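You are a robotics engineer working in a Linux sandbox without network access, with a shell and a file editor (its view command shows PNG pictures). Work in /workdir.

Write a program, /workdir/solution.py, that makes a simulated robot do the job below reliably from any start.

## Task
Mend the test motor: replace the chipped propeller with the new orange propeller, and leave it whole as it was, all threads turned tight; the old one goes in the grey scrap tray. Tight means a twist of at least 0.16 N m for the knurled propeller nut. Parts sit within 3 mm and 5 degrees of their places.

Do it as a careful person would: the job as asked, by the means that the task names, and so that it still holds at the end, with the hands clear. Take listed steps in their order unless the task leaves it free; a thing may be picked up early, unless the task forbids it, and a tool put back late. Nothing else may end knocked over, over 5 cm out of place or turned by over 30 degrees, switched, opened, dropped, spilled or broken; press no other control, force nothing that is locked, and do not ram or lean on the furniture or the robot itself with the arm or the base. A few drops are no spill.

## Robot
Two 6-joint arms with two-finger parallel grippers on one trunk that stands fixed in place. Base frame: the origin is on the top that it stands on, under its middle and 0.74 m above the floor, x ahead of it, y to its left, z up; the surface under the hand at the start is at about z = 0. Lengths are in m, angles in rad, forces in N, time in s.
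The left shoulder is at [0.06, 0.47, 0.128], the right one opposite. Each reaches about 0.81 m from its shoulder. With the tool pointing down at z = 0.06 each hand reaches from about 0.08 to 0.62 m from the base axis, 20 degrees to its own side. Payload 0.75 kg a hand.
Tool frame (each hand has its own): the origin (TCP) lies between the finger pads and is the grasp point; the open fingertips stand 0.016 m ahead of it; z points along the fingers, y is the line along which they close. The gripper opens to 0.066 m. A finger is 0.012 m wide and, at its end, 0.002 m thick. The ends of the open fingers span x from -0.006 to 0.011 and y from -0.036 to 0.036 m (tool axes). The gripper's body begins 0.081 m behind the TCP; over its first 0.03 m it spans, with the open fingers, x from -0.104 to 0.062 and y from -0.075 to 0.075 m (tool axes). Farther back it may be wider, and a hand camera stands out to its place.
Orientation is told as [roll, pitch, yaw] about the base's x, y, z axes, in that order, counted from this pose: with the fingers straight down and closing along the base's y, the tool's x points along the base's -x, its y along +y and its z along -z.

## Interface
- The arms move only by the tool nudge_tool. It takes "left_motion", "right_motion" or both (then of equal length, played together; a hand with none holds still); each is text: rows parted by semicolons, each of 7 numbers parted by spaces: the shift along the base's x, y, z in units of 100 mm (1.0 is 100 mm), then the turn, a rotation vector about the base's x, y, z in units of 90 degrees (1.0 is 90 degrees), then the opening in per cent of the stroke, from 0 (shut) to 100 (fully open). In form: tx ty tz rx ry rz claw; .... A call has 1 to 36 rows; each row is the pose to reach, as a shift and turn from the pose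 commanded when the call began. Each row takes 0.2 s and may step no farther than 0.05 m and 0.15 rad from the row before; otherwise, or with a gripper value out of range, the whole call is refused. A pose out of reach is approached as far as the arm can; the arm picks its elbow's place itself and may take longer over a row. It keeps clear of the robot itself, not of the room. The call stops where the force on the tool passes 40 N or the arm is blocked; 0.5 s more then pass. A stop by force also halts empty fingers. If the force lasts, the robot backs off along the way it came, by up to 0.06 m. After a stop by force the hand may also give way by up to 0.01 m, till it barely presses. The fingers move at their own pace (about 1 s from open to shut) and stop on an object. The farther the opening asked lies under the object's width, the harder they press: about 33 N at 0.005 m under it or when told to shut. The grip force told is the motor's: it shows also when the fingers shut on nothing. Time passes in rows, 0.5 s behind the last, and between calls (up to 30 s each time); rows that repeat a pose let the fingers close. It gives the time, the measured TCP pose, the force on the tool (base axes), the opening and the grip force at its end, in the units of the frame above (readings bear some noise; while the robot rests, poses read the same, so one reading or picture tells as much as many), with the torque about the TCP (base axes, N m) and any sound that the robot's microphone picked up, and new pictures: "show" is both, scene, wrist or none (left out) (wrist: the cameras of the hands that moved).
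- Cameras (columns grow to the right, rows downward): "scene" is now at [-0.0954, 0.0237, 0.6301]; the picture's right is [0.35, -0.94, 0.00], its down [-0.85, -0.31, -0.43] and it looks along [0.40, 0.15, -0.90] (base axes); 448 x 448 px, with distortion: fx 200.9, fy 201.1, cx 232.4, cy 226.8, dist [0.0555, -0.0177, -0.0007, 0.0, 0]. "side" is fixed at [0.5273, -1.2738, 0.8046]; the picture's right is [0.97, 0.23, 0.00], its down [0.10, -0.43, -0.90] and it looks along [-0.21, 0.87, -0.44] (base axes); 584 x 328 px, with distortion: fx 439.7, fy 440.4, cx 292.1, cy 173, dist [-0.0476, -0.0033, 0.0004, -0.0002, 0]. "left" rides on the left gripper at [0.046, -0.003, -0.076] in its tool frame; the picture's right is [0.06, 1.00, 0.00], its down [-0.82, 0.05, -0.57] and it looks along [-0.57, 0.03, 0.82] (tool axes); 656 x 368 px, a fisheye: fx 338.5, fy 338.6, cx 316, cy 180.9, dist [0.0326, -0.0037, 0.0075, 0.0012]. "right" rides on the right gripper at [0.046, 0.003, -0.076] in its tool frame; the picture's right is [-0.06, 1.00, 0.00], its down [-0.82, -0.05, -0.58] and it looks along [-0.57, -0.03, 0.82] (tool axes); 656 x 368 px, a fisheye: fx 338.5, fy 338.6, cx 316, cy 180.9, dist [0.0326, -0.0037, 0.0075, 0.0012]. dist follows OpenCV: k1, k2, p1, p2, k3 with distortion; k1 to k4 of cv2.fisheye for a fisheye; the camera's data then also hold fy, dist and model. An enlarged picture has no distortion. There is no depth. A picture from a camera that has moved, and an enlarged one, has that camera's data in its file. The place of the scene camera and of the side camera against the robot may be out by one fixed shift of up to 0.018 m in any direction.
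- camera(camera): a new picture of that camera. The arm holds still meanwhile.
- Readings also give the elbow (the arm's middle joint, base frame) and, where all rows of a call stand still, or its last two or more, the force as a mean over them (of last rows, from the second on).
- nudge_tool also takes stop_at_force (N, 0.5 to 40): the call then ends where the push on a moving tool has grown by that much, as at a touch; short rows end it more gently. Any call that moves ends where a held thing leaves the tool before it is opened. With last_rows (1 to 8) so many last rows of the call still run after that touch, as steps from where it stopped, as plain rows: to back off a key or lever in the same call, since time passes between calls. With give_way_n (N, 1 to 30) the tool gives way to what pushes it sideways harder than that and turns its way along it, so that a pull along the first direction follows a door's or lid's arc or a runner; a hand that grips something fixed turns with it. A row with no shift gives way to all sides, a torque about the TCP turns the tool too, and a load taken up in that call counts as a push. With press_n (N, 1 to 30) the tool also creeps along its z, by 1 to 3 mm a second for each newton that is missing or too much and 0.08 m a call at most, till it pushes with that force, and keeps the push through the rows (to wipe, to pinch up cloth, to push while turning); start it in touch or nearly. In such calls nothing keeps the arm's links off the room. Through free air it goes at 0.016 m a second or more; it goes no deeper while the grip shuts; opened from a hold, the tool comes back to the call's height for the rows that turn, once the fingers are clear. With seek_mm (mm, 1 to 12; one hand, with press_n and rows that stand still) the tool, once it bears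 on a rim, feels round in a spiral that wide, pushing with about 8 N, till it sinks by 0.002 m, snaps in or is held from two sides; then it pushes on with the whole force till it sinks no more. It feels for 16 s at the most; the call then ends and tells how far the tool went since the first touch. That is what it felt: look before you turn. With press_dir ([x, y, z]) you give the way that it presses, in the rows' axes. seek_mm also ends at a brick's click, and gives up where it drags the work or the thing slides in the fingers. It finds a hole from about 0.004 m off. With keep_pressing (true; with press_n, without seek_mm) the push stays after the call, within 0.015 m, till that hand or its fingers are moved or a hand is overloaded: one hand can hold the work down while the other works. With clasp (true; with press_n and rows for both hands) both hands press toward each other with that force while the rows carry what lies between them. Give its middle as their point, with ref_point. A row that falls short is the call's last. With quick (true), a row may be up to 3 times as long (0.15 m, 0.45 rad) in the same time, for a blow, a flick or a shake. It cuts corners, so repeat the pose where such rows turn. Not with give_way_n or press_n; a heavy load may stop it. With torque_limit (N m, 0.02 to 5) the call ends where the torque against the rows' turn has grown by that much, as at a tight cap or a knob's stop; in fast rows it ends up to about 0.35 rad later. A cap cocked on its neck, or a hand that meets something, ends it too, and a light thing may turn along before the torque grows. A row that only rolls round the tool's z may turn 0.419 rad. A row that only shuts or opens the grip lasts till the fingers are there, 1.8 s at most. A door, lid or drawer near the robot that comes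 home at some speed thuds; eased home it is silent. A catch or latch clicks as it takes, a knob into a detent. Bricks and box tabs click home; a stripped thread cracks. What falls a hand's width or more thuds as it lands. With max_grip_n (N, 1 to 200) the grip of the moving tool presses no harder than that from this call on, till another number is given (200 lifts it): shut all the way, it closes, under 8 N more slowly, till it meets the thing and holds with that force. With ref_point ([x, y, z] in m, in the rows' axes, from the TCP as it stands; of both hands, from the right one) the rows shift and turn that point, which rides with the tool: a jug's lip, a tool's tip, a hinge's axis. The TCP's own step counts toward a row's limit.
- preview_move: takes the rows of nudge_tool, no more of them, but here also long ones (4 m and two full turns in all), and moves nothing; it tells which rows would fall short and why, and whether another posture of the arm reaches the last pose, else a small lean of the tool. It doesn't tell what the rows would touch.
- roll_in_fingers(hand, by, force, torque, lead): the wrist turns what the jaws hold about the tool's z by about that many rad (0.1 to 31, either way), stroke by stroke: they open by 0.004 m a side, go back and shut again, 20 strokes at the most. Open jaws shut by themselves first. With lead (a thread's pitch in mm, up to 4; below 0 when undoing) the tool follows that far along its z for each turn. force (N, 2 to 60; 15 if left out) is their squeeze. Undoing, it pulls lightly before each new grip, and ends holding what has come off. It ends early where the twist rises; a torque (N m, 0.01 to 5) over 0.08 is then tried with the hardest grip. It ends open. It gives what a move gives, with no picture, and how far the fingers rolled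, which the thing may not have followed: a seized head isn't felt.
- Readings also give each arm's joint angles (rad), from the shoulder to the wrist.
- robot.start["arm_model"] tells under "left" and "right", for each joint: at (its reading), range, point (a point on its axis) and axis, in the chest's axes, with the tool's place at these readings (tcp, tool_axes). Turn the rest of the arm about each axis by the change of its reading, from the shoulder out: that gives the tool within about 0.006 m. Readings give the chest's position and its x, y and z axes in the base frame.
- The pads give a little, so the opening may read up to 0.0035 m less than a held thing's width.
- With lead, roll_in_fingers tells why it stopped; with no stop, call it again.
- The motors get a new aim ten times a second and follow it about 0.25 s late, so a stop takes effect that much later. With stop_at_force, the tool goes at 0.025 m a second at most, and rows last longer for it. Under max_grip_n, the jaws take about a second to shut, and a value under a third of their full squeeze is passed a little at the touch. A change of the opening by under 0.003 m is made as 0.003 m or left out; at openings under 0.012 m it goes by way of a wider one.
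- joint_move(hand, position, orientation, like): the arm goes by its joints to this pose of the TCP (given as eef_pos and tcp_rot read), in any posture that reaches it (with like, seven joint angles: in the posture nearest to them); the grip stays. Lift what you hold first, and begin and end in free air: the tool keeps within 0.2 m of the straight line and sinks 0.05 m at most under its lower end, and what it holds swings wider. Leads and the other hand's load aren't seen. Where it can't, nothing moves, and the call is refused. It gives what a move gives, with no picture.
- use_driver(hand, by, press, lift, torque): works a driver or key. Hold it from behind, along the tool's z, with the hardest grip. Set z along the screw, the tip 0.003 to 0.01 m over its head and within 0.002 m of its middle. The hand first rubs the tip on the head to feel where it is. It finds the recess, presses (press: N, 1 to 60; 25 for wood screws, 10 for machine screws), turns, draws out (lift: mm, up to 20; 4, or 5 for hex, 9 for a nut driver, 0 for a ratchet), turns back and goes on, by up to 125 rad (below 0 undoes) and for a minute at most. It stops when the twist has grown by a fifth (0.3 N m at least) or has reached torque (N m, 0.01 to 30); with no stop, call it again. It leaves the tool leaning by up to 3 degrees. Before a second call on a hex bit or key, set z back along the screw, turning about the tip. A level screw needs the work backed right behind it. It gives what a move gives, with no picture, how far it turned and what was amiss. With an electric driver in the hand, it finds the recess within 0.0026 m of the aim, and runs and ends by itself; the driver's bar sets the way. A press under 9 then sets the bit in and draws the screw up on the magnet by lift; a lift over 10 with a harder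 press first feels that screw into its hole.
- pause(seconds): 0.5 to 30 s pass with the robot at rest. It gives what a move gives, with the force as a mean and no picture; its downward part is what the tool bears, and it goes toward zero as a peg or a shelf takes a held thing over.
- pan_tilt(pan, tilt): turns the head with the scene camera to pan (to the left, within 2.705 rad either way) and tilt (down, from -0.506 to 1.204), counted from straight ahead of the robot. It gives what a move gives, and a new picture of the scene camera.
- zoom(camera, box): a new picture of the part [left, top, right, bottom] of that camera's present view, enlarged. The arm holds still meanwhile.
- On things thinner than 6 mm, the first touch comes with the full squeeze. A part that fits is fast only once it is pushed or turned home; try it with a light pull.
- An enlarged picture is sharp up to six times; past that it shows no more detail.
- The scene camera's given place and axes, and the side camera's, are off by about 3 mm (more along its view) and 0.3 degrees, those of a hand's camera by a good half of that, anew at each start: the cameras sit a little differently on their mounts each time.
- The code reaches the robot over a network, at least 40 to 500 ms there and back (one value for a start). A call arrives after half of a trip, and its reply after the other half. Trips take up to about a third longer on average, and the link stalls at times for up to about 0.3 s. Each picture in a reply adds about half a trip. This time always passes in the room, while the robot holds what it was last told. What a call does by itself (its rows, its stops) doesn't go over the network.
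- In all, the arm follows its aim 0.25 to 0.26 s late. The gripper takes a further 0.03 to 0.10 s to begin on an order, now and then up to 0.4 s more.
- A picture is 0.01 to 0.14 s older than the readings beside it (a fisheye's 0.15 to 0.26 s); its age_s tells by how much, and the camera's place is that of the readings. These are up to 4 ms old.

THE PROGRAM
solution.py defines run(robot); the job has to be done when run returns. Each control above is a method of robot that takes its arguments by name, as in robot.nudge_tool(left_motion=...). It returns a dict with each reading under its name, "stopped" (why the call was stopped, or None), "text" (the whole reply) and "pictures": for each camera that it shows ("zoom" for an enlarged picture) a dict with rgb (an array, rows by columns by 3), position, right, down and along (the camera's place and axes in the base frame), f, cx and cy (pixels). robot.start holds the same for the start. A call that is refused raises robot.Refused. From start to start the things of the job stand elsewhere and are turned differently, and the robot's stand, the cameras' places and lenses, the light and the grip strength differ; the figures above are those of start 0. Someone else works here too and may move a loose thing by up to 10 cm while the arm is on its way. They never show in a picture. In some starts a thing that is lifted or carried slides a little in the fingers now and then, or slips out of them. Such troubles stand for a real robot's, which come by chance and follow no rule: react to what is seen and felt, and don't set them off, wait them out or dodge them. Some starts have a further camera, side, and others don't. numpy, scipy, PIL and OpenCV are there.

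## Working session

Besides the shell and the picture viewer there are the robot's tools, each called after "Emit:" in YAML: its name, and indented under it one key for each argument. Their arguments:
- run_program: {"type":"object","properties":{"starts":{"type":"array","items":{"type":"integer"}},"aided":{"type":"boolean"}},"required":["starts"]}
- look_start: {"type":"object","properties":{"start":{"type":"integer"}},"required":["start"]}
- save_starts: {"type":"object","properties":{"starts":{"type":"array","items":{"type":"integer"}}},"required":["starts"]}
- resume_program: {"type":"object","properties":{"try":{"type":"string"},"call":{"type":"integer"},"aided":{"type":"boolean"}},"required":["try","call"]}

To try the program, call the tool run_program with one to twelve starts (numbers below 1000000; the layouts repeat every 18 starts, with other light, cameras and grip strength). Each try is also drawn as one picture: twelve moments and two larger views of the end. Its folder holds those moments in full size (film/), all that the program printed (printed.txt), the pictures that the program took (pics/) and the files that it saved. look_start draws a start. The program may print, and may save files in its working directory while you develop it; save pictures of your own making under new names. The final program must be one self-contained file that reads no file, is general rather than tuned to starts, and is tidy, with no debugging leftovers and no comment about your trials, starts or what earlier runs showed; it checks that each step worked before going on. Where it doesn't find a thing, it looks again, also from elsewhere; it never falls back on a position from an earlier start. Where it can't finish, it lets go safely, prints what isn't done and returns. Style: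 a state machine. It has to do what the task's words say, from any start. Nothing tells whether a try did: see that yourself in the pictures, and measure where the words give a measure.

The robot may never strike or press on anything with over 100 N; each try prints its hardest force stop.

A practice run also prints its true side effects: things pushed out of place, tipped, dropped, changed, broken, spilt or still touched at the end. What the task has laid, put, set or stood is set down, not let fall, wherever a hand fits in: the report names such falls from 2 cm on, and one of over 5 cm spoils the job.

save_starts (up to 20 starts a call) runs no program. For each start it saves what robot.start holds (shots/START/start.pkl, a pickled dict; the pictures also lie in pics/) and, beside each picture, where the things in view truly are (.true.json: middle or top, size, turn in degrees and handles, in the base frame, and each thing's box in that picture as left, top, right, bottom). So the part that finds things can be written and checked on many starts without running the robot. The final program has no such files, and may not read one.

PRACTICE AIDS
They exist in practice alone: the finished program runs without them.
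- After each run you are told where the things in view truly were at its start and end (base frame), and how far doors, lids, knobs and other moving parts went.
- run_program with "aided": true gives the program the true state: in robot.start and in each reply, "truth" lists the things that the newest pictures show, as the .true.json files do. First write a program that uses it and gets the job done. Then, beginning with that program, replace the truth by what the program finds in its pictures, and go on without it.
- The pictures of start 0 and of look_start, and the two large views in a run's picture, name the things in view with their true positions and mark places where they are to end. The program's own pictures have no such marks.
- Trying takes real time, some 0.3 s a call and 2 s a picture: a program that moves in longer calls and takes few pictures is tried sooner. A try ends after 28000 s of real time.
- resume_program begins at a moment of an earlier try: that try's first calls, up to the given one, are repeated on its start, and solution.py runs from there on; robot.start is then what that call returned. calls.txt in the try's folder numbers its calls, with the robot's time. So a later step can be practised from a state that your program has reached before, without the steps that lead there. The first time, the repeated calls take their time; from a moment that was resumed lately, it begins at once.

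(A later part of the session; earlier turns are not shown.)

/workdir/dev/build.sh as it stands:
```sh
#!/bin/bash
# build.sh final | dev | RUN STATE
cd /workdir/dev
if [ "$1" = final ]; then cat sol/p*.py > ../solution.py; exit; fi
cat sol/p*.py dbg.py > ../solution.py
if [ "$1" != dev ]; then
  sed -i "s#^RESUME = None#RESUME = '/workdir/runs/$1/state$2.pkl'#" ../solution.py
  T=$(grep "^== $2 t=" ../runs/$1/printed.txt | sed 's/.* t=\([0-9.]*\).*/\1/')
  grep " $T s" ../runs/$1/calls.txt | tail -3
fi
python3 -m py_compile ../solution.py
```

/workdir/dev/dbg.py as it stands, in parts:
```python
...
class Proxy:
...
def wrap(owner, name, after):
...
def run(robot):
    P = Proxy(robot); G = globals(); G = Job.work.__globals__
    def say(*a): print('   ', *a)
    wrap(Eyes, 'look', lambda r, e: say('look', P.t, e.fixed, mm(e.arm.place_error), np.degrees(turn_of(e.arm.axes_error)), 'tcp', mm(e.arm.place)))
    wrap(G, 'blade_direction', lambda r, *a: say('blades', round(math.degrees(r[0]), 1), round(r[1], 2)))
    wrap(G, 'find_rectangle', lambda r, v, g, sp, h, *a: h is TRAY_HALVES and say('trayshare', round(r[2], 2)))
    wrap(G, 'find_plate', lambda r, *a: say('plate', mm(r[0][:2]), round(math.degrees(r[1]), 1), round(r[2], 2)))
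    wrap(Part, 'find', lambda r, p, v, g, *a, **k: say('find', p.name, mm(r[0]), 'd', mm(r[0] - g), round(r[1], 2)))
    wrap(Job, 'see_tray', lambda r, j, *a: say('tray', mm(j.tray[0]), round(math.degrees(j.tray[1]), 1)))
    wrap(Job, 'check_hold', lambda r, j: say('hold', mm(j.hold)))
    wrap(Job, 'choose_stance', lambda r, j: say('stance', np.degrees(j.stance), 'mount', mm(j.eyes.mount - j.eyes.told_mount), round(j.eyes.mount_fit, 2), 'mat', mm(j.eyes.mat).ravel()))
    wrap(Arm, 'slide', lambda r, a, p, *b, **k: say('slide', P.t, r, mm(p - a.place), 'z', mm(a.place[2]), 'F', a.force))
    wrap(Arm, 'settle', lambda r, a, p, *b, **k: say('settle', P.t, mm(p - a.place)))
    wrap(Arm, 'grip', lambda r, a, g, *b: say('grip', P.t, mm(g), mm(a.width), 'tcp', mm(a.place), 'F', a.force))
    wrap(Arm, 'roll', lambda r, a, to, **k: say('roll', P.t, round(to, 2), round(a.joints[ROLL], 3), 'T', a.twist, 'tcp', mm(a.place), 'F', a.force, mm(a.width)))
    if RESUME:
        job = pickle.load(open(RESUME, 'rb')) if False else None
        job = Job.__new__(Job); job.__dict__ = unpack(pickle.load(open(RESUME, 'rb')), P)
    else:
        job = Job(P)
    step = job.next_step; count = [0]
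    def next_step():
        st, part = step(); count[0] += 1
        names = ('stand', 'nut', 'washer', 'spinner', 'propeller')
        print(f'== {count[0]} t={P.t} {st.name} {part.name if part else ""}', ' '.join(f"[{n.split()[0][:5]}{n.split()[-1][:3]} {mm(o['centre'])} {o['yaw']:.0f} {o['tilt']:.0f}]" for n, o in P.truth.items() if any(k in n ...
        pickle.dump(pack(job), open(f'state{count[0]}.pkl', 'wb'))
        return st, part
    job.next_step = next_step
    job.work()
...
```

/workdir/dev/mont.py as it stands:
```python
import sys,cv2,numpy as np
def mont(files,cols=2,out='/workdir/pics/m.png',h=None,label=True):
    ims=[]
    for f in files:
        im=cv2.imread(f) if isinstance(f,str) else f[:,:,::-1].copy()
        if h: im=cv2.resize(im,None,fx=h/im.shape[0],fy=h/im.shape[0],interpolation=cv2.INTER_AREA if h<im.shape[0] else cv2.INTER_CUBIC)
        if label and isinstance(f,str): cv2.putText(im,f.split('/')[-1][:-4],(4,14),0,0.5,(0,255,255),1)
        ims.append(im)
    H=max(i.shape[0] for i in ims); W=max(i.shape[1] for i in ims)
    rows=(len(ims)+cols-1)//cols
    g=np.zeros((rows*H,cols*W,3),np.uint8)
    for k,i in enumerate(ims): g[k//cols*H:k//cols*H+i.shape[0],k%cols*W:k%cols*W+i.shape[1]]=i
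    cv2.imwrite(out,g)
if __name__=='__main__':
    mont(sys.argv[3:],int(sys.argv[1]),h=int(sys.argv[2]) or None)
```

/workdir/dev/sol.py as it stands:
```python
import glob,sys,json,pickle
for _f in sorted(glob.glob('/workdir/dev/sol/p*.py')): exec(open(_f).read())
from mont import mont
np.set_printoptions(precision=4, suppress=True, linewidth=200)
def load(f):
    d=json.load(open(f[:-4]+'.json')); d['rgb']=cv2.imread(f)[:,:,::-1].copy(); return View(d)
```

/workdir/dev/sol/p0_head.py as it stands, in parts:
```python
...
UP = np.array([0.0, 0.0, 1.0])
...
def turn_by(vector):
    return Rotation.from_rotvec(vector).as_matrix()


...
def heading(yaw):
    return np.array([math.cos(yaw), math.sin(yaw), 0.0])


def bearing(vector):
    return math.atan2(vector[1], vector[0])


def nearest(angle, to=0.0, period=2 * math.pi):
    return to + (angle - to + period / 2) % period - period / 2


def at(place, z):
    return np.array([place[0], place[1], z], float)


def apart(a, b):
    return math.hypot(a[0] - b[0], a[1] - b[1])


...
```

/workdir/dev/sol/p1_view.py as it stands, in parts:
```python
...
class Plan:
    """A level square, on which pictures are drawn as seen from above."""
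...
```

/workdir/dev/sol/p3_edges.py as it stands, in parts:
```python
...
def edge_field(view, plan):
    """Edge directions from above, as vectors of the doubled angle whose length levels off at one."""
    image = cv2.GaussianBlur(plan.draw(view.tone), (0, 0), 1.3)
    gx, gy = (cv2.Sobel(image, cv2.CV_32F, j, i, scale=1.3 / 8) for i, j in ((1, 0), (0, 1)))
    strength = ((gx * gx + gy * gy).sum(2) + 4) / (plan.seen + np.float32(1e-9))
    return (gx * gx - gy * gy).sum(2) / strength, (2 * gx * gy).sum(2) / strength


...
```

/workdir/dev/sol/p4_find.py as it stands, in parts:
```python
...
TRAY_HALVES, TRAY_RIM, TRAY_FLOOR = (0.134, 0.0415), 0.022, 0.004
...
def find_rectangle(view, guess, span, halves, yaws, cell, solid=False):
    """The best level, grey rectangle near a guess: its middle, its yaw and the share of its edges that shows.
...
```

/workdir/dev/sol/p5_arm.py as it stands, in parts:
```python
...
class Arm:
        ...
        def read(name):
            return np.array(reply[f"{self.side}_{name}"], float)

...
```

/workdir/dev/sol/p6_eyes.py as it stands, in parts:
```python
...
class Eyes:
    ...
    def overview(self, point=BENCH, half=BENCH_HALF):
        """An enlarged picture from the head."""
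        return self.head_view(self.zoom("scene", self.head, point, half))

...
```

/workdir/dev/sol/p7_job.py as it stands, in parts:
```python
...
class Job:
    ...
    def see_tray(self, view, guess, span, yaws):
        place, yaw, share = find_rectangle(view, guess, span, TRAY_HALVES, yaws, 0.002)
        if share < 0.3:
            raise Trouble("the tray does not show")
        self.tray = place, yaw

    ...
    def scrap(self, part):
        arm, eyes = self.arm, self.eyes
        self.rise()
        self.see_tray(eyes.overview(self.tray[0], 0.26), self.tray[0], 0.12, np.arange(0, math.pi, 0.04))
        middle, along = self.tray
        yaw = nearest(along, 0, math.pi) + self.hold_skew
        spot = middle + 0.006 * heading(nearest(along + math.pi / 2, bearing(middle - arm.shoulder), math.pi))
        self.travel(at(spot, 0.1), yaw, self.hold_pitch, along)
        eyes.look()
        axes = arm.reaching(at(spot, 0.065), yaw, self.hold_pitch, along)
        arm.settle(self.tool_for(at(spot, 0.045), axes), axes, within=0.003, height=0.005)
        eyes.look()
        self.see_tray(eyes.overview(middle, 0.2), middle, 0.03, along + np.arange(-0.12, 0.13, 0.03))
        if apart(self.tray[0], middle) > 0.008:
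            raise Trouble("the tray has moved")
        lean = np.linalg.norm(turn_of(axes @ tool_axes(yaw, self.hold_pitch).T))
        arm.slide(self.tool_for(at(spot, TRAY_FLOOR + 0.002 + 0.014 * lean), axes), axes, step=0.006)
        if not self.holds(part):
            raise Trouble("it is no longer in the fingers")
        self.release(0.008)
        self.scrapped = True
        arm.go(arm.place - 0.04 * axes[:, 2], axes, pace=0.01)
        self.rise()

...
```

Emit:
run_program:
  starts: [0,1]
  aided: true

```text
start 0: the program ran to its end; ended at 407 s after 278 calls; force stops 0; side effects: none; picture: runs/034_start0/film.png
truly, at the start (base frame, m): motor test stand middle [0.325, 0.084, 0.061], turned -130.0 degrees; orange propeller middle [0.293, 0.359, 0.006], turned -160.0 degrees; white spinner cone middle [0.325, 0.084, 0.115], turned -130.0 degrees; chipped propeller middle [0.331, 0.092, 0.083], turned -130.0 degrees; scrap top [0.219, -0.121, 0.004], turned -94.0 degrees; grey scrap tray middle [0.219, -0.121, 0.011], turned -94.0 degrees; yellow supply lead middle [0.266, -0.25, 0.003]; leaflet middle [0.573, 0.118, 0.133], turned -95.0 degrees; yellow plug middle [0.305, -0.29, 0.006], turned -90.0 degrees; white plug middle [0.325, -0.343, 0.006], turned -90.0 degrees
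truly, at the end (base frame, m): motor test stand middle [0.324, 0.084, 0.061], turned -130.0 degrees; orange propeller middle [0.293, 0.359, 0.006], turned -160.0 degrees; thick washer middle [0.326, 0.288, 0.004], turned 40.0 degrees; knurled propeller nut middle [0.383, 0.236, 0.007], turned 99.0 degrees; white spinner cone middle [0.269, 0.236, 0.024], turned 171.0 degrees; chipped propeller middle [0.426, 0.289, 0.011], turned 45.0 degrees; scrap top [0.219, -0.121, 0.004], turned -94.0 degrees; white plug middle [0.325, -0.447, 0.006], turned -90.0 degrees; white lead middle [0.229, -0.395, 0.002]; red plug middle [0.328, -0.493, 0.006], turned -90.0 degrees; white plug middle [0.325, -0.343, 0.006], turned -90.0 degrees; yellow plug middle [0.305, -0.29, 0.006], turned -90.0 degrees; yellow supply lead middle [0.266, -0.25, 0.003]; purple hard-case pack middle [0.422, -0.625, 0.028], turned -90.0 degrees; grey scrap tray middle [0.219, -0.121, 0.011], turned -94.0 degrees
22.9  3.4 -2.1] [0.9 4.  3.6] tcp [ 228.2 -128.9   65.4]
    trayshare 0.29
SCRAP (chipped propeller): the tray does not show
== 13 t=348.2 SCRAP chipped propeller [motorsta [324.  84.  61.] -130 0] [orangpro [293. 359.   6.] -160 0] [whitecon [269. 236.  24.] 171 0] [chipppro [ 215. -132.  177.] 167 24] [knurlnut [383. 236.   7.] 99 0] [thickwas [326. 288.   4.] 40 0]
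    trayshare 0.33
    tray [ 227.  -113.8   22. ] 176.5
    look 352.4 True [21.9  3.4 -2.5] [0.9 3.9 3.3] tcp [ 225.4 -119.9  101. ]
    settle 354.6 [-0.6  0.5 -0.6]
    look 354.6 True [21.9  4.2 -1.7] [0.9 3.8 3.5] tcp [ 230.5 -118.1   66.3]
    trayshare 0.39
    tray [ 203.8 -120.5   22. ] 175.8
SCRAP (chipped propeller): the tray has moved
== 14 t=358.1 SCRAP chipped propeller [motorsta [324.  84.  61.] -130 0] [orangpro [293. 359.   6.] -160 0] [whitecon [269. 236.  24.] 171 0] [chipppro [ 219. -120.  174.] 167 21] [knurlnut [383. 236.   7.] 99 0] [thickwas [326. 288.   4.] 40 0]
    trayshare 0.79
    tray [ 226.1 -122.3   22. ] 175.6
    look 362.3 True [22.1  2.7 -2.5] [1.1 4.  3.4] tcp [ 224.6 -127.7   99.5]
    settle 364.5 [ 0.6 -0.6  2.4]
    look 364.5 True [22.3  3.5 -1.8] [0.8 4.1 3.7] tcp [ 228.4 -125.4   63.1]
    trayshare 0.24
SCRAP (chipped propeller): the tray does not show
== 15 t=368.1 SCRAP chipped propeller [motorsta [324.  84.  61.] -130 0] [orangpro [293. 359.   6.] -160 0] [whitecon [269. 236.  24.] 171 0] [chipppro [ 217. -128.  174.] 167 23] [knurlnut [383. 236.   7.] 99 0] [thickwas [326. 288.   4.] 40 0]
    trayshare 0.66
    tray [ 226.  -122.6   22. ] 175.7
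    look 372.2 True [22.5  3.2 -0.1] [0.5 4.1 3.3] tcp [ 227.7 -129.8  103.4]
    settle 374.3 [ 0.3 -1.3  1.8]
    look 374.3 True [22.4  3.6 -2.3] [0.9 3.8 3.6] tcp [ 228.4 -125.3   60.8]
    trayshare 0.26
SCRAP (chipped propeller): the tray does not show
    look 385.7 True [16.5 -0.7  2.3] [-2.5  2.7  4.7] tcp [440.6 282.1 100.2]
    look 387.9 True [16.2  0.6  1.8] [-2.3  2.5  5.4] tcp [446.3 288.3  44.9]
    find chipped propeller [448.  290.5  36.3] d [ 0.1 -0.5 -0.7] 0.98
    hold [2.8 0.3 8.6]
    slide 391.8 True [-1.2  0.1 -0.6] z 27.2 F [ 2.4 -0.2  4.8]
    slide 397.6 False [-1.3  0.4 -2.3] z 23.4 F [-1.6  1.7 11.4]
    grip 399.0 41.0 40.6 tcp [447.  287.2  22.3] F [-2.7  2.  -1.7]
Not done: the new propeller is not on the motor; the washer is not on the motor; the nut is not on the motor; the spinner is not on the motor; the chipped propeller is not in the tray; the nut is not tight.

start 1: the program ran to its end; ended at 329 s after 262 calls; force stops 0; side effects: none; picture: runs/034_start1/film.png
truly, at the start (base frame, m): motor test stand middle [0.273, 0.125, 0.061], turned -114.0 degrees; orange propeller middle [0.361, 0.307, 0.006], turned -30.0 degrees; white spinner cone middle [0.273, 0.125, 0.115], turned -114.0 degrees; chipped propeller middle [0.277, 0.134, 0.083], turned -114.0 degrees; scrap top [0.241, -0.099, 0.004], turned -62.0 degrees; red plug middle [0.378, -0.493, 0.006], turned -90.0 degrees; white plug middle [0.374, -0.447, 0.006], turned -90.0 degrees; white plug middle [0.374, -0.343, 0.006], turned -90.0 degrees; purple hard-case pack middle [0.472, -0.625, 0.028], turned -90.0 degrees; white lead middle [0.279, -0.395, 0.002]; yellow plug middle [0.355, -0.29, 0.006], turned -90.0 degrees; yellow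 supply lead middle [0.316, -0.251, 0.003]
truly, at the end (base frame, m): motor test stand middle [0.273, 0.125, 0.061], turned -113.0 degrees; orange propeller middle [0.361, 0.307, 0.006], turned -30.0 degrees; thick washer middle [0.477, 0.321, 0.004], turned 49.0 degrees; knurled propeller nut middle [0.476, 0.186, 0.007], turned 102.0 degrees; white spinner cone middle [0.435, 0.133, 0.024], turned 58.0 degrees; chipped propeller middle [0.274, 0.271, 0.006], turned 145.0 degrees; scrap top [0.241, -0.099, 0.004], turned -62.0 degrees; red plug middle [0.378, -0.493, 0.006], turned -90.0 degrees; white plug middle [0.374, -0.447, 0.006], turned -90.0 degrees; white plug middle [0.374, -0.343, 0.006], turned -90.0 degrees; white lead middle [0.279, -0.395, 0.002]; purple hard-case pack middle [0.472, -0.625, 0.028], turned -90.0 degrees; yellow plug middle [0.355, -0.29, 0.006], turned -90.0 degrees; yellow supply lead middle [0.316, -0.251, 0.003]
[-1.1 -1.3  3.2] tcp [ 258.8 -105.2   62.4]
    trayshare 0.27
SCRAP (chipped propeller): the tray does not show
== 13 t=287.0 SCRAP chipped propeller [motorsta [273. 125.  61.] -113 0] [orangpro [361. 307.   6.] -30 0] [whitecon [435. 133.  24.] 58 0] [chipppro [ 248. -101.  170.] -157 19] [knurlnut [476. 186.   7.] 102 0] [thickwas [477. 321.   4.] 49 0]
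    trayshare 0.67
    tray [ 246.2 -108.    22. ] 27.6
    look 290.4 True [15.8 -9.4  4. ] [-1.3 -1.1  3.2] tcp [ 249.4 -112.4  100. ]
    settle 292.1 [-1.1 -1.3  2.1]
    look 292.1 True [ 15.8 -10.2   0.2] [-0.8 -1.   3.2] tcp [ 251.9 -110.1   60.2]
    trayshare 0.29
SCRAP (chipped propeller): the tray does not show
== 14 t=295.0 SCRAP chipped propeller [motorsta [273. 125.  61.] -113 0] [orangpro [361. 307.   6.] -30 0] [whitecon [435. 133.  24.] 58 0] [chipppro [ 242. -107.  171.] -157 20] [knurlnut [476. 186.   7.] 102 0] [thickwas [477. 321.   4.] 49 0]
    trayshare 0.7
    tray [ 247.5 -107.2   22. ] 27.9
    look 298.3 True [15.4 -9.9  3.4] [-1.4 -1.2  3.1] tcp [ 249.4 -111.5  102.4]
    settle 300.8 [-0.7  0.   1.1]
    look 300.8 True [15.4 -9.4 -3.9] [-0.6 -1.1  3.1] tcp [ 252.7 -109.3   57.8]
    trayshare 0.38
    tray [ 232.4 -115.1   22. ] 28.3
SCRAP (chipped propeller): the tray has moved
== 15 t=303.7 SCRAP chipped propeller [motorsta [273. 125.  61.] -113 0] [orangpro [361. 307.   6.] -30 0] [whitecon [435. 133.  24.] 58 0] [chipppro [ 241. -108.  175.] -157 21] [knurlnut [476. 186.   7.] 102 0] [thickwas [477. 321.   4.] 49 0]
    trayshare 0.68
    tray [ 247.2 -107.2   22. ] 27.7
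    look 307.1 True [14.7 -9.9  4.5] [-1.4 -1.2  3.2] tcp [ 248.  -113.8  108.3]
    settle 309.0 [ 0.9 -0.8  2. ]
    look 309.0 True [15.1 -9.7 -0.6] [-0.7 -1.2  3.1] tcp [ 251.3 -108.8   59.1]
    trayshare 0.23
SCRAP (chipped propeller): the tray does not show
    look 317.1 True [18.1 -7.4  7.7] [-0.1 -1.6  2.8] tcp [288.  272.4 103.5]
    look 318.8 True [17.3 -7.2  4.1] [ 0.  -1.4  2.7] tcp [284.8 271.3  41.3]
    find chipped propeller [282.6 273.1  32.1] d [0.3 0.2 0. ] 0.98
    hold [2.6 0.3 9.2]
    slide 320.8 True [-0.6 -0.3  1.3] z 25.9 F [-0.5 -1.4  4. ]
    slide 323.1 False [-0.6 -0.5 -2.3] z 24.0 F [-0.6  4.2 18.3]
    grip 324.3 41.0 41.1 tcp [285.5 270.5  23.2] F [ 0.3  0.5 -5. ]
Not done: the new propeller is not on the motor; the washer is not on the motor; the nut is not on the motor; the spinner is not on the motor; the chipped propeller is not in the tray; the nut is not tight.
```

```bash
cd /workdir/runs/; for r in 034_start0 034_start1; do grep -n "tray\|SCRAP" $r/printed.txt | cut -c1-120 | head -12;  grep "^== [5-9] " $r/printed.txt | cut -c1-190; done; ls 034_start0/pics/*zoom.png | tail -14 | tr '\n' ' '; python3 /workdir/dev/mont.py 4 330 $(ls 034_start0/pics/*zoom.png | tail -13 | head -4) $(ls 034_start1/pics/*zoom.png | tail -13 | head -4)
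```

```text
10:    trayshare 0.79
11:    tray [ 235.5 -122.8   22. ] 175.8
143:== 10 t=313.9 SCRAP chipped propeller [motorsta [324.  84.  61.] -130 0] [orangpro [293. 359.   6.] -160 0] [whiteco
144:    trayshare 0.85
145:    tray [ 237.5 -123.    22. ] 175.7
149:    trayshare 0.33
150:    tray [ 219.1 -118.6   22. ] 180.4
151:SCRAP (chipped propeller): the tray has moved
152:== 11 t=327.9 SCRAP chipped propeller [motorsta [324.  84.  61.] -130 0] [orangpro [293. 359.   6.] -160 0] [whiteco
153:    trayshare 0.65
154:    tray [ 225.9 -122.4   22. ] 175.6
158:    trayshare 0.26
== 5 t=182.1 TAKE_OFF nut [motorsta [324.  84.  61.] -130 0] [orangpro [293. 359.   6.] -160 0] [whitecon [269. 236.  24.] 171 0] [chipppro [331.  92.  83.] -130 0] [knurlnut [325.  84. 112.
== 6 t=205.4 SET_ASIDE nut [motorsta [324.  84.  61.] -130 0] [orangpro [293. 359.   6.] -160 0] [whitecon [269. 236.  24.] 171 0] [chipppro [331.  92.  83.] -130 0] [knurlnut [324.  84. 136
== 7 t=229.0 TAKE_OFF washer [motorsta [324.  84.  61.] -130 0] [orangpro [293. 359.   6.] -160 0] [whitecon [269. 236.  24.] 171 0] [chipppro [331.  92.  83.] -130 0] [knurlnut [383. 236.  
== 8 t=258.7 SET_ASIDE washer [motorsta [324.  84.  61.] -130 0] [orangpro [293. 359.   6.] -160 0] [whitecon [269. 236.  24.] 171 0] [chipppro [331.  92.  83.] -130 0] [knurlnut [383. 236. 
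== 9 t=281.3 TAKE_OFF chipped propeller [motorsta [324.  84.  61.] -130 0] [orangpro [293. 359.   6.] -160 0] [whitecon [269. 236.  24.] 171 0] [chipppro [331.  92.  83.] -130 0] [knurlnut [
10:    trayshare 0.83
11:    tray [ 257.5 -101.8   22. ] 27.8
143:== 10 t=260.0 SCRAP chipped propeller [motorsta [273. 125.  61.] -113 0] [orangpro [361. 307.   6.] -30 0] [whitecon
144:    trayshare 0.77
145:    tray [ 257.6 -102.    22. ] 27.9
149:    trayshare 0.42
150:    tray [ 249.7 -106.6   22. ] 27.3
151:SCRAP (chipped propeller): the tray has moved
152:== 11 t=271.0 SCRAP chipped propeller [motorsta [273. 125.  61.] -113 0] [orangpro [361. 307.   6.] -30 0] [whitecon
153:    trayshare 0.7
154:    tray [ 250.6 -105.4   22. ] 27.8
158:    trayshare 0.31
== 5 t=145.9 TAKE_OFF nut [motorsta [273. 125.  61.] -113 0] [orangpro [361. 307.   6.] -30 0] [whitecon [435. 133.  24.] 58 0] [chipppro [277. 134.  83.] -113 0] [knurlnut [272. 125. 112.] 
== 6 t=164.3 SET_ASIDE nut [motorsta [273. 125.  61.] -113 0] [orangpro [361. 307.   6.] -30 0] [whitecon [435. 133.  24.] 58 0] [chipppro [277. 134.  83.] -113 0] [knurlnut [272. 126. 135.]
== 7 t=187.3 TAKE_OFF washer [motorsta [273. 125.  61.] -113 0] [orangpro [361. 307.   6.] -30 0] [whitecon [435. 133.  24.] 58 0] [chipppro [277. 134.  83.] -113 0] [knurlnut [476. 186.   7
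== 8 t=212.6 SET_ASIDE washer [motorsta [273. 125.  61.] -113 0] [orangpro [361. 307.   6.] -30 0] [whitecon [435. 133.  24.] 58 0] [chipppro [276. 134.  83.] -113 0] [knurlnut [476. 186.   
== 9 t=233.7 TAKE_OFF chipped propeller [motorsta [273. 125.  61.] -113 0] [orangpro [361. 307.   6.] -30 0] [whitecon [435. 133.  24.] 58 0] [chipppro [276. 134.  83.] -113 0] [knurlnut [47
034_start0/pics/210_zoom.png 034_start0/pics/247_zoom.png 034_start0/pics/254_zoom.png 034_start0/pics/256_zoom.png 034_start0/pics/262_zoom.png 034_start0/pics/265_zoom.png 034_start0/pics/271_zoom.png 034_start0/pics/273_zoom.png 034_start0/pics/279_zoom.png 034_start0/pics/282_zoom.png 034_start0/pics/288_zoom.png 034_start0/pics/290_zoom.png 034_start0/pics/296_zoom.png 034_start0/pics/305_zoom.png 
```

View /workdir/pics/m.png

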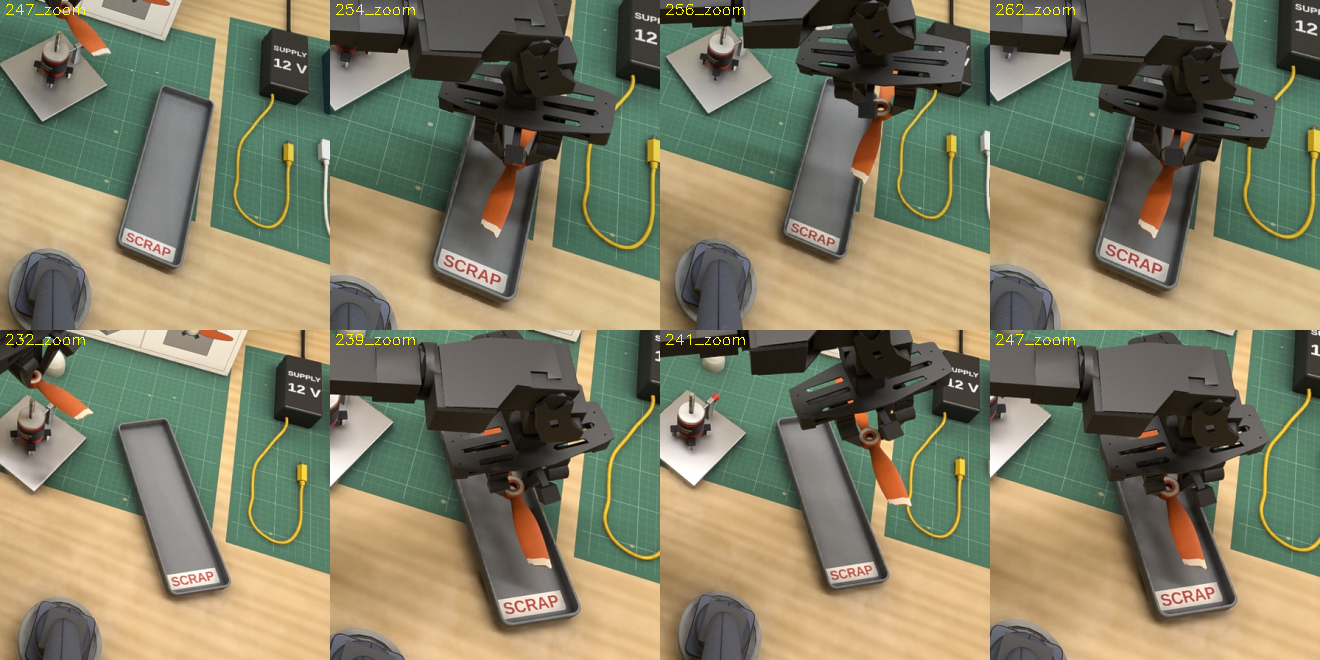

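```bash
cd /workdir/dev; cat >> sol/p4_find.py <<'E'
def likeness(before, after, place, half):
    """How alike two pictures show the edges round a place (up to one)."""
    plans = [(view, Plan(view, place, half, 0.001)) for view in (before, after)]
    a, b = (np.ravel(edge_field(view, plan)) for view, plan in plans)
    return float(a @ b / np.linalg.norm(a) / np.linalg.norm(b))


E
cat > t_like.py <<'E'
exec(open('sol.py').read())
for r,a,bs,mid,yaw in (('034_start0','247',('254','262','256'),[.219,-.121,.022],176),('034_start1','232',('239','247','241'),[.241,-.099,.022],28)):
    A=load(f'../runs/{r}/pics/{a}_zoom.png')
    m,y,s=find_rectangle(A,np.array(mid),.04,TRAY_HALVES,np.radians(yaw+np.arange(-5,6)),.002)
    end=m+0.11*heading(nearest(y,bearing(A.place-m),math.pi))
    for b in bs:
        B=load(f'../runs/{r}/pics/{b}_zoom.png'); out=[]
        for d in ([0,0],[.003,0],[0,.003],[.006,0],[0,.006],[.02,0],[0,.02],[.05,0]):
            p=B.place; B.place=p+turn_by(y*UP)@at(d,0); out.append(round(likeness(A,B,end,.045),2)); B.place=p
        print(r,b,out)
E
python3 t_like.py
```

```text
034_start0 254 [0.9, 0.63, 0.68, 0.48, 0.59, 0.38, 0.28, 0.31]
034_start0 262 [0.85, 0.59, 0.65, 0.45, 0.56, 0.37, 0.3, 0.23]
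034_start0 256 [0.96, 0.68, 0.72, 0.52, 0.62, 0.47, 0.29, 0.3]
034_start1 239 [0.87, 0.64, 0.65, 0.5, 0.53, 0.27, 0.22, -0.06]
034_start1 247 [0.86, 0.63, 0.64, 0.49, 0.52, 0.26, 0.21, -0.06]
034_start1 241 [0.96, 0.69, 0.7, 0.53, 0.57, 0.27, 0.22, -0.04]
```

```bash
cd /workdir/dev; python3 - <<'E'
p='sol/p7_job.py'; s=open(p).read()
s=s.replace('''        self.see_tray(eyes.overview(self.tray[0], 0.26), self.tray[0], 0.12, np.arange(0, math.pi, 0.04))
''','''        before = eyes.overview(self.tray[0], 0.26)
        self.see_tray(before, self.tray[0], 0.12, np.arange(0, math.pi, 0.04))
''')
s=s.replace('''        self.see_tray(eyes.overview(middle, 0.2), middle, 0.03, along + np.arange(-0.12, 0.13, 0.03))
        if apart(self.tray[0], middle) > 0.008:
''','''        near_end = middle + 0.11 * heading(nearest(along, bearing(before.place - middle), math.pi))
        if likeness(before, eyes.overview(middle, 0.26), near_end, 0.045) < 0.5:
''')
open(p,'w').write(s)
s=open('dbg.py').read()
s=s.replace("""    wrap(G, 'find_plate',""","""    wrap(G, 'likeness', lambda r, *a: say('likeness', round(r, 2)))
    wrap(G, 'find_plate',""")
open('dbg.py','w').write(s)
E
./build.sh dev
```

```text
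(no output)
```

Emit:
run_program:
  starts: [0,1]
  aided: true

```text
start 0: the program ran to its end; ended at 667 s after 486 calls; force stops 0; side effects: none; picture: runs/035_start0/film.png
truly, at the start (base frame, m): motor test stand middle [0.325, 0.084, 0.061], turned -130.0 degrees; orange propeller middle [0.293, 0.359, 0.006], turned -160.0 degrees; white spinner cone middle [0.325, 0.084, 0.115], turned -130.0 degrees; chipped propeller middle [0.331, 0.092, 0.083], turned -130.0 degrees; scrap top [0.219, -0.121, 0.004], turned -94.0 degrees; grey scrap tray middle [0.219, -0.121, 0.011], turned -94.0 degrees; yellow supply lead middle [0.266, -0.25, 0.003]; leaflet middle [0.573, 0.118, 0.133], turned -95.0 degrees; yellow plug middle [0.305, -0.29, 0.006], turned -90.0 degrees; white plug middle [0.325, -0.343, 0.006], turned -90.0 degrees
truly, at the end (base frame, m): motor test stand middle [0.325, 0.084, 0.061], turned -130.0 degrees; orange propeller middle [0.344, 0.119, 0.035], turned 22.0 degrees; thick washer middle [0.318, 0.079, 0.089], turned -41.0 degrees; knurled propeller nut middle [0.301, 0.053, 0.019], turned -51.0 degrees; white spinner cone middle [0.253, 0.229, 0.024], turned 171.0 degrees; chipped propeller middle [0.23, -0.124, 0.01], turned 175.0 degrees; scrap top [0.219, -0.121, 0.004], turned -94.0 degrees; white plug middle [0.325, -0.447, 0.006], turned -90.0 degrees; white lead middle [0.229, -0.395, 0.002]; red plug middle [0.328, -0.493, 0.006], turned -90.0 degrees; white plug middle [0.325, -0.343, 0.006], turned -90.0 degrees; yellow plug middle [0.305, -0.29, 0.006], turned -90.0 degrees; yellow supply lead middle [0.266, -0.25, 0.003]; purple hard-case pack middle [0.422, -0.625, 0.028], turned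 -90.0 degrees; grey scrap tray middle [0.219, -0.121, 0.011], turned -94.0 degrees
 618.4 40.0 40.5 tcp [342.5  79.6 122.3] F [-1.2  2.4 -2.1]
== 27 t=620.2 SCREW_ON nut [motorsta [325.  84.  61.] -130 0] [orangpro [344. 119.  35.] 22 49] [whitecon [253. 229.  24.] 171 0] [chipppro [ 230. -124.   10.] 175 0] [knurlnut [301.  53.  19.] -51 180] [thickwas [318.  79.  89.] -41 90]
    settle 621.7 [2.1 2.1 0.9]
    look 621.7 True [17.9  1.6  0.3] [-0.5  3.5  3.9] tcp [338.4  79.9 149.5]
    plate [341.7  79. ] 50.7 0.41
    slide 626.4 True [ 0.6 -0.3  0.4] z 124.6 F [ 2.6 -3.4  2.8]
    look 626.4 True [18.1  1.8 -0.2] [-0.5  3.5  4.2] tcp [341.3  79.5 124.1]
    find nut [339.9  82.6 113.8] d [-1.7  3.6 -5.2] 0.16
    settle 626.4 [ 0.3 -0.5 -1.1]
    grip 630.3 0.0 7.3 tcp [342.3  80.  123.7] F [-0.7  3.3 -0.1]
SCREW_ON (nut): the fingers missed the nut
    grip 631.9 40.0 40.4 tcp [342.2  79.9 123.8] F [ 1.8 -2.4  0.1]
== 28 t=633.6 SCREW_ON nut [motorsta [325.  84.  61.] -130 0] [orangpro [344. 119.  35.] 22 49] [whitecon [253. 229.  24.] 171 0] [chipppro [ 230. -124.   10.] 175 0] [knurlnut [301.  53.  19.] -51 180] [thickwas [318.  79.  89.] -41 90]
    settle 635.2 [-0.5  0.4  0.4]
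    look 635.2 True [17.6  1.7  0.5] [-0.5  3.5  3.9] tcp [340.7  81.4 150.3]
    plate [341.6  79.1] 50.6 0.4
    slide 639.9 True [-0.3  0.3  0.5] z 124.5 F [-5.8  9.8 -3.1]
    look 639.9 True [18.4  2.   0.1] [-0.5  3.5  4.2] tcp [342.6  79.1 124.1]
    find nut [339.7  83.4 112.7] d [-1.8  4.3 -6.3] 0.15
    settle 642.2 [0.1 0.8 0.5]
    grip 645.2 0.0 7.3 tcp [343.   79.3 122.8] F [-2.   3.8 -3.2]
SCREW_ON (nut): the fingers missed the nut
    grip 646.7 40.0 40.4 tcp [342.4  78.7 122.6] F [ 0.2 -1.2 -2.4]
== 29 t=648.5 SCREW_ON nut [motorsta [325.  84.  61.] -130 0] [orangpro [344. 119.  35.] 22 49] [whitecon [253. 229.  24.] 171 0] [chipppro [ 230. -124.   10.] 175 0] [knurlnut [301.  53.  19.] -51 180] [thickwas [318.  79.  89.] -41 90]
    settle 650.1 [-1.8  0.7 -1.5]
    look 650.1 True [18.1  1.6  0.5] [-0.6  3.6  3.9] tcp [342.2  80.9 151.9]
    plate [341.7  79.2] 50.5 0.45
    slide 654.8 True [0.2 0.2 1.2] z 123.8 F [-0.6  1.1  3.4]
    look 654.8 True [18.2  2.   0.1] [-0.5  3.5  4.2] tcp [341.6  79.4 123.4]
    find nut [339.7  83.5 112.7] d [-2.1  4.3 -6.3] 0.15
    settle 654.8 [ 0.1 -0.2 -0.4]
    grip 658.8 0.0 7.3 tcp [342.6  80.2 122.7] F [-2.5  4.9 -2.7]
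SCREW_ON (nut): the fingers missed the nut
    grip 660.4 40.0 40.4 tcp [342.9  79.7 122.8] F [ 2.4 -3.   0.5]
Not done: the spinner is not on the motor; the nut is not tight.

start 1: the program ran to its end; ended at 406 s after 342 calls; force stops 0; side effects: none; picture: runs/035_start1/film.png
truly, at the start (base frame, m): motor test stand middle [0.273, 0.125, 0.061], turned -114.0 degrees; orange propeller middle [0.361, 0.307, 0.006], turned -30.0 degrees; white spinner cone middle [0.273, 0.125, 0.115], turned -114.0 degrees; chipped propeller middle [0.277, 0.134, 0.083], turned -114.0 degrees; scrap top [0.241, -0.099, 0.004], turned -62.0 degrees; red plug middle [0.378, -0.493, 0.006], turned -90.0 degrees; white plug middle [0.374, -0.447, 0.006], turned -90.0 degrees; white plug middle [0.374, -0.343, 0.006], turned -90.0 degrees; purple hard-case pack middle [0.472, -0.625, 0.028], turned -90.0 degrees; white lead middle [0.279, -0.395, 0.002]; yellow plug middle [0.355, -0.29, 0.006], turned -90.0 degrees; yellow supply lead middle [0.316, -0.251, 0.003]
truly, at the end (base frame, m): motor test stand middle [0.272, 0.127, 0.061], turned -113.0 degrees; orange propeller middle [0.282, 0.177, 0.018], turned 19.0 degrees; thick washer middle [0.548, 0.365, 0.004], turned 48.0 degrees; knurled propeller nut middle [0.478, 0.186, 0.007], turned 100.0 degrees; white spinner cone middle [0.434, 0.133, 0.024], turned -74.0 degrees; chipped propeller middle [0.248, -0.093, 0.01], turned -149.0 degrees; scrap top [0.241, -0.099, 0.004], turned -62.0 degrees; red plug middle [0.378, -0.493, 0.006], turned -90.0 degrees; white plug middle [0.374, -0.447, 0.006], turned -90.0 degrees; white plug middle [0.374, -0.343, 0.006], turned -90.0 degrees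; white lead middle [0.279, -0.395, 0.002]; purple hard-case pack middle [0.472, -0.625, 0.028], turned -90.0 degrees; yellow plug middle [0.355, -0.29, 0.006], turned -90.0 degrees; yellow supply lead middle [0.316, -0.251, 0.003]
74 0] [chipppro [248. -93.  10.] -149 0] [knurlnut [478. 186.   7.] 100 0] [thickwas [548. 365.   4.] 48 0]
    look 391.5 True [18.2 -4.5  6.6] [ 0.6 -1.4  3.2] tcp [505.7 327.9 122.3]
    find washer [496.7 298.    8. ] d [  2.6 -18.2  -0. ] 0.13
PICK_UP (washer): it is not where it was
    grip 393.1 65.0 65.0 tcp [506.2 327.6 121.3] F [-5.1  1.  -3.7]
== 15 t=394.6 SEARCH washer [motorsta [272. 127.  61.] -113 0] [orangpro [282. 177.  18.] 19 0] [whitecon [434. 133.  24.] -74 0] [chipppro [248. -93.  10.] -149 0] [knurlnut [478. 186.   7.] 100 0] [thickwas [548. 365.   4.] 48 0]
SEARCH (washer): it cannot be found
    grip 395.6 77.0 65.0 tcp [508.3 328.2 187.3] F [ 4.4 -1.4  1.8]
== 16 t=395.6 SEARCH washer [motorsta [272. 127.  61.] -113 0] [orangpro [282. 177.  18.] 19 0] [whitecon [434. 133.  24.] -74 0] [chipppro [248. -93.  10.] -149 0] [knurlnut [478. 186.   7.] 100 0] [thickwas [548. 365.   4.] 48 0]
SEARCH (washer): it cannot be found
    grip 396.6 77.0 65.0 tcp [508.3 328.4 187.4] F [-3.8  0.6 -2.7]
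== 17 t=396.6 SEARCH washer [motorsta [272. 127.  61.] -113 0] [orangpro [282. 177.  18.] 19 0] [whitecon [434. 133.  24.] -74 0] [chipppro [248. -93.  10.] -149 0] [knurlnut [478. 186.   7.] 100 0] [thickwas [548. 365.   4.] 48 0]
SEARCH (washer): it cannot be found
    grip 397.6 77.0 65.0 tcp [508.4 328.4 187.5] F [ 2.9 -0.6  0.9]
== 18 t=397.6 SEARCH washer [motorsta [272. 127.  61.] -113 0] [orangpro [282. 177.  18.] 19 0] [whitecon [434. 133.  24.] -74 0] [chipppro [248. -93.  10.] -149 0] [knurlnut [478. 186.   7.] 100 0] [thickwas [548. 365.   4.] 48 0]
SEARCH (washer): it cannot be found
    grip 398.5 77.0 65.0 tcp [508.5 328.4 187.6] F [-2.3  0.5 -0.7]
== 19 t=398.5 SEARCH washer [motorsta [272. 127.  61.] -113 0] [orangpro [282. 177.  18.] 19 0] [whitecon [434. 133.  24.] -74 0] [chipppro [248. -93.  10.] -149 0] [knurlnut [478. 186.   7.] 100 0] [thickwas [548. 365.   4.] 48 0]
SEARCH (washer): it cannot be found
    grip 399.5 77.0 65.0 tcp [508.6 328.4 187.8] F [-1.5  0.7 -2.1]
== 20 t=399.5 SEARCH washer [motorsta [272. 127.  61.] -113 0] [orangpro [282. 177.  18.] 19 0] [whitecon [434. 133.  24.] -74 0] [chipppro [248. -93.  10.] -149 0] [knurlnut [478. 186.   7.] 100 0] [thickwas [548. 365.   4.] 48 0]
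SEARCH (washer): it cannot be found
    grip 400.5 77.0 65.0 tcp [508.6 328.4 187.9] F [ 0.5  0.8 -1.2]
Not done: the washer is not on the motor; the nut is not on the motor; the spinner is not on the motor; the nut is not tight.
```

```bash
cd /workdir/runs/; sed -n '/^== 10 /,/^== 14 /p' 035_start0/printed.txt | cut -c1-250 | head -90;  sed -n '/^== 11 /,/^== 14 /p' 035_start1/printed.txt | cut -c1-250 | head -60
```

```text
== 10 t=296.3 SCRAP chipped propeller [motorsta [324.  84.  61.] -130 0] [orangpro [293. 359.   6.] -160 0] [whitecon [253. 229.  24.] 171 0] [chipppro [330.  92. 134.] -130 0] [knurlnut [380. 236.   7.] 97 0] [thickwas [313. 274.   4.] 126 0]
    trayshare 0.78
    tray [ 237.6 -123.1   22. ] 175.8
    look 304.1 True [22.5  3.2 -1.3] [0.7 4.1 3.3] tcp [ 243.7 -126.2  101. ]
    settle 306.3 [-1.3  2.  -0.9]
    look 306.3 True [22.7  3.4 -1.6] [0.8 4.1 3.6] tcp [ 242.5 -128.9   66.2]
    likeness 0.9
    slide 313.2 True [-0.8 -0.  -0.6] z 30.7 F [-3.4  8.   1.6]
    grip 314.6 33.0 33.1 tcp [ 242.8 -128.9   36.8] F [-2.6 12.5 -2.1]
== 11 t=318.7 PICK_UP new propeller [motorsta [324.  84.  61.] -130 0] [orangpro [293. 359.   6.] -160 0] [whitecon [253. 229.  24.] 171 0] [chipppro [ 230. -124.   10.] 175 0] [knurlnut [380. 236.   7.] 97 0] [thickwas [313. 274.   4.] 126 0]
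    grip 320.0 47.0 47.1 tcp [ 244.  -119.3  191.8] F [ 1.5 -8.4  3.3]
    look 328.8 True [15.4 -3.3  1. ] [-2.7  2.8  4.8] tcp [316.1 351.7 123.1]
    find new propeller [309.9 354.4  12. ] d [-1.   0.2  0. ] 0.98
    blades 20.9 0.52
    look 331.4 True [15.7 -1.2  1.2] [-2.   2.3  5.8] tcp [307.1 356.2  40.4]
    find new propeller [309.9 353.5  12. ] d [-0. -1.  0.] 0.99
    settle 333.4 [0.5 0.8 0.9]
    slide 335.5 True [ 0.9 -0.6  0.3] z 22.1 F [ 0.8 -1.3  5.4]
    settle 336.5 [ 0.2 -0.7  0.7]
    grip 338.5 0.0 24.1 tcp [307.2 352.5  19.7] F [ 1.  -1.3  0.2]
== 12 t=341.6 PUT_ON new propeller [motorsta [324.  84.  61.] -130 0] [orangpro [293. 354. 172.] -161 1] [whitecon [253. 229.  24.] 171 0] [chipppro [ 230. -124.   10.] 175 0] [knurlnut [380. 236.   7.] 97 0] [thickwas [313. 274.   4.] 126 0]
    look 350.0 True [17.   0.6  0.2] [-0.6  3.5  3.3] tcp [342.6  82.1 186.7]
    plate [341.6  79.6] 50.4 0.4
    settle 352.4 [-0.8 -0.4 -2.2]
    look 352.4 True [16.8  0.8  0. ] [-0.6  3.4  3.7] tcp [344.   82.3 157.7]
    plate [335.6  72.1] 50.5 0.29
    plate [335.5  72.1] 50.6 0.32
PUT_ON (new propeller): the stand does not show where it was
== 13 t=354.8 PUT_ON new propeller [motorsta [324.  84.  61.] -130 0] [orangpro [324.  84. 171.] 51 0] [whitecon [253. 229.  24.] 171 0] [chipppro [ 230. -124.   10.] 175 0] [knurlnut [380. 236.   7.] 97 0] [thickwas [313. 274.   4.] 126 0]
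    settle 356.1 [-0.   0.4  0.4]
    look 356.1 True [16.9  1.1  0. ] [-0.6  3.4  3.8] tcp [343.6  81.7 155.2]
    plate [331.8  67.6] 50.5 0.27
    plate [333.9  70. ] 50.6 0.33
PUT_ON (new propeller): the stand does not show where it was
== 14 t=358.4 PUT_ON new propeller [motorsta [324.  84.  61.] -130 0] [orangpro [324.  84. 170.] 49 1] [whitecon [253. 229.  24.] 171 0] [chipppro [ 230. -124.   10.] 175 0] [knurlnut [380. 236.   7.] 97 0] [thickwas [313. 274.   4.] 126 0]
== 11 t=292.4 PICK_UP new propeller [motorsta [273. 126.  61.] -113 0] [orangpro [361. 307.   6.] -30 0] [whitecon [434. 133.  24.] -74 0] [chipppro [248. -93.  10.] -149 0] [knurlnut [478. 186.   7.] 100 0] [thickwas [478. 321.   4.] 48 0]
    grip 293.6 47.0 47.1 tcp [255.7 -96.9 189. ] F [ 2.8 -7.5  1.5]
    look 298.8 True [17.4 -6.8  7.2] [ 0.3 -1.7  2.9] tcp [365.7 311.  129.4]
    find new propeller [378.1 301.8  12. ] d [1.2 1.1 0. ] 0.98
    blades 150.2 0.62
    look 300.9 True [16.7 -6.   4.3] [ 0.3 -1.4  2.6] tcp [380.6 301.7  39.7]
    find new propeller [379.  301.8  12. ] d [0.9 0.  0. ] 0.9
    settle 302.9 [0.1 0.1 0.6]
    slide 304.4 True [0.1 0.2 0.2] z 22.2 F [ 2.  -1.1  4.6]
    settle 306.0 [-0.7  0.3 -0.6]
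    grip 307.9 0.0 24.2 tcp [382.5 300.   21. ] F [ 0.3 -0.6 -0.7]
== 12 t=310.7 PUT_ON new propeller [motorsta [273. 126.  61.] -113 0] [orangpro [362. 306. 169.] -30 0] [whitecon [434. 133.  24.] -74 0] [chipppro [248. -93.  10.] -149 0] [knurlnut [478. 186.   7.] 100 0] [thickwas [478. 321.   4.] 48 0]
    look 314.7 True [18.1 -8.3 -0.7] [-0.1 -1.6  2.5] tcp [292.7 118.3 178.9]
    plate [286.5 113.7] 66.9 0.35
    settle 316.4 [-0.8 -0.6  1.5]
    look 316.4 True [18.1 -9.2  1.5] [-0.2 -1.5  3. ] tcp [288.9 116.9 157.7]
    plate [282.7 104.5] 67.0 0.31
    find new propeller [285.2 112.3 153.3] d [-2.2 -1.1  4.5] 0.98
    hold [5.7 1.6 4.4]
    settle 319.5 [-0.1 -0.1  0.9]
    slide 324.2 True [ 0.3 -0.1 -0.2] z 133.6 F [ 2.  -1.8  6.8]
    slide 334.8 False [-1.6  2.  -4.1] z 97.5 F [ 10.2 -12.8  13.3]
    slide 341.1 True [-0.3  0.4  0.1] z 148.3 F [-1.4  2.5 -4.8]
    look 341.1 True [17.  -9.3 -4.2] [-0.2 -1.7  3. ] tcp [285.6 108.5 142.6]
    plate [289.2 122.4] 66.6 0.32
    find new propeller [280.8  99.8 138.1] d [-1.1 -4.1 -0. ] 0.96
    hold [10.   1.   4.5]
    settle 344.8 [ 0.3 -0.1 -0.4]
    slide 350.3 False [-0.3  0.4 -7.3] z 140.8 F [-1.2 -2.5 12.7]
    slide 352.6 True [ 0.1 -0.1  0.2] z 148.3 F [ 6.  -8.6  2.3]
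    look 352.6 True [ 17.5 -10.3  -0.1] [-0.1 -1.7  3.5] tcp [294.  130.6 152.4]
    plate [296.9 140.1] 67.3 0.37
    find new propeller [289.  122.2 147.6] d [-0.1  0.4 -0.2] 0.95
    hold [9.7 1.2 4.7]
    settle 360.0 [ 1.5 -0.7  0.5]
    slide 362.3 True [ 0.6 -1.1  0.2] z 133.6 F [-9.7  6.8  6. ]
    slide 370.9 True [-1.3  0.6  0.2] z 93.6 F [ 1.8 -0.8  7.8]
    grip 372.0 41.0 41.1 tcp [304.6 147.5  93.4] F [-1.   1.2 -1.4]
== 13 t=374.0 PICK_UP washer [motorsta [272. 127.  61.] -113 0] [orangpro [282. 177.  18.] 19 0] [whitecon [434. 133.  24.] -74 0] [chipppro [248. -93.  10.] -149 0] [knurlnut [478. 186.   7.] 100 0] [thickwas [478. 321.   4.] 48 0]
    look 383.1 True [17.8 -4.7  1.7] [ 0.6 -1.6  3. ] tcp [504.1 333.2 120. ]
    find washer [494.1 316.2   8. ] d [ 0.7 -1.  -0. ] 0.96
    look 385.2 True [17.9 -4.3  3.4] [ 0.5 -1.4  2.8] tcp [493.4 314.3  39.4]
    find washer [496.9 316.9   8. ] d [2.8 0.8 0. ] 0.14
PICK_UP (washer): it does not show from close by
    grip 386.9 53.1 53.0 tcp [494.4 314.9  38.2] F [-4.8  1.5 -2.5]
== 14 t=389.4 PICK_UP washer [motorsta [272. 127.  61.] -113 0] [orangpro [282. 177.  18.] 19 0] [whitecon [434. 133.  24.] -74 0] [chipppro [248. -93.  10.] -149 0] [knurlnut [478. 186.   7.] 100 0] [thickwas [548. 365.   4.] 48 0]
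```

```bash
cd /workdir/runs/; grep -n "camera" 035_start1/calls.txt | awk '$0 ~ / 3(14|16|41|52|83|85)\.[0-9] s/' | cut -c1-100; ls 035_start1/pics/*.png | tail -22 | tr '\n' ' '; ls 035_start0/pics/*.png | tail -70 | xargs -n1 basename | tr '\n' ' '
```

```text
247:247 314.8 s camera
249:249 316.4 s camera
281:281 341.2 s camera
296:296 352.7 s camera
325:325 383.1 s camera
327:327 385.3 s camera
035_start1/pics/200_left.png 035_start1/pics/201_zoom.png 035_start1/pics/222_left.png 035_start1/pics/224_left.png 035_start1/pics/247_zoom.png 035_start1/pics/250_left.png 035_start1/pics/253_left.png 035_start1/pics/254_zoom.png 035_start1/pics/268_left.png 035_start1/pics/270_left.png 035_start1/pics/271_zoom.png 035_start1/pics/282_left.png 035_start1/pics/284_left.png 035_start1/pics/285_zoom.png 035_start1/pics/317_left.png 035_start1/pics/318_zoom.png 035_start1/pics/333_left.png 035_start1/pics/334_zoom.png 035_start1/pics/363_left.png 035_start1/pics/365_left.png 035_start1/pics/366_zoom.png 035_start1/pics/372_left.png 101_zoom.png 111_zoom.png 119_zoom.png 126_zoom.png 136_left.png 139_left.png 158_left.png 160_left.png 161_zoom.png 172_left.png 174_left.png 195_left.png 197_left.png 198_zoom.png 208_left.png 210_left.png 232_zoom.png 236_left.png 238_left.png 239_zoom.png 254_left.png 256_left.png 257_zoom.png 267_left.png 269_left.png 272_left.png 275_left.png 276_zoom.png 287_left.png 290_left.png 293_left.png 294_zoom.png 327_left.png 328_zoom.png 339_left.png 340_zoom.png 368_left.png 370_left.png 371_zoom.png 385_left.png 387_left.png 388_zoom.png 419_left.png 421_left.png 422_zoom.png 438_left.png 440_left.png 443_left.png 447_left.png 451_left.png 452_zoom.png 463_left.png 465_left.png 470_left.png 471_zoom.png 477_left.png 481_left.png 482_zoom.png 488_left.png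 493_left.png 494_zoom.png 501_left.png 506_left.png 507_zoom.png 512_left.png 517_left.png 518_zoom.png 524_left.png 530_left.png 531_zoom.png 
```

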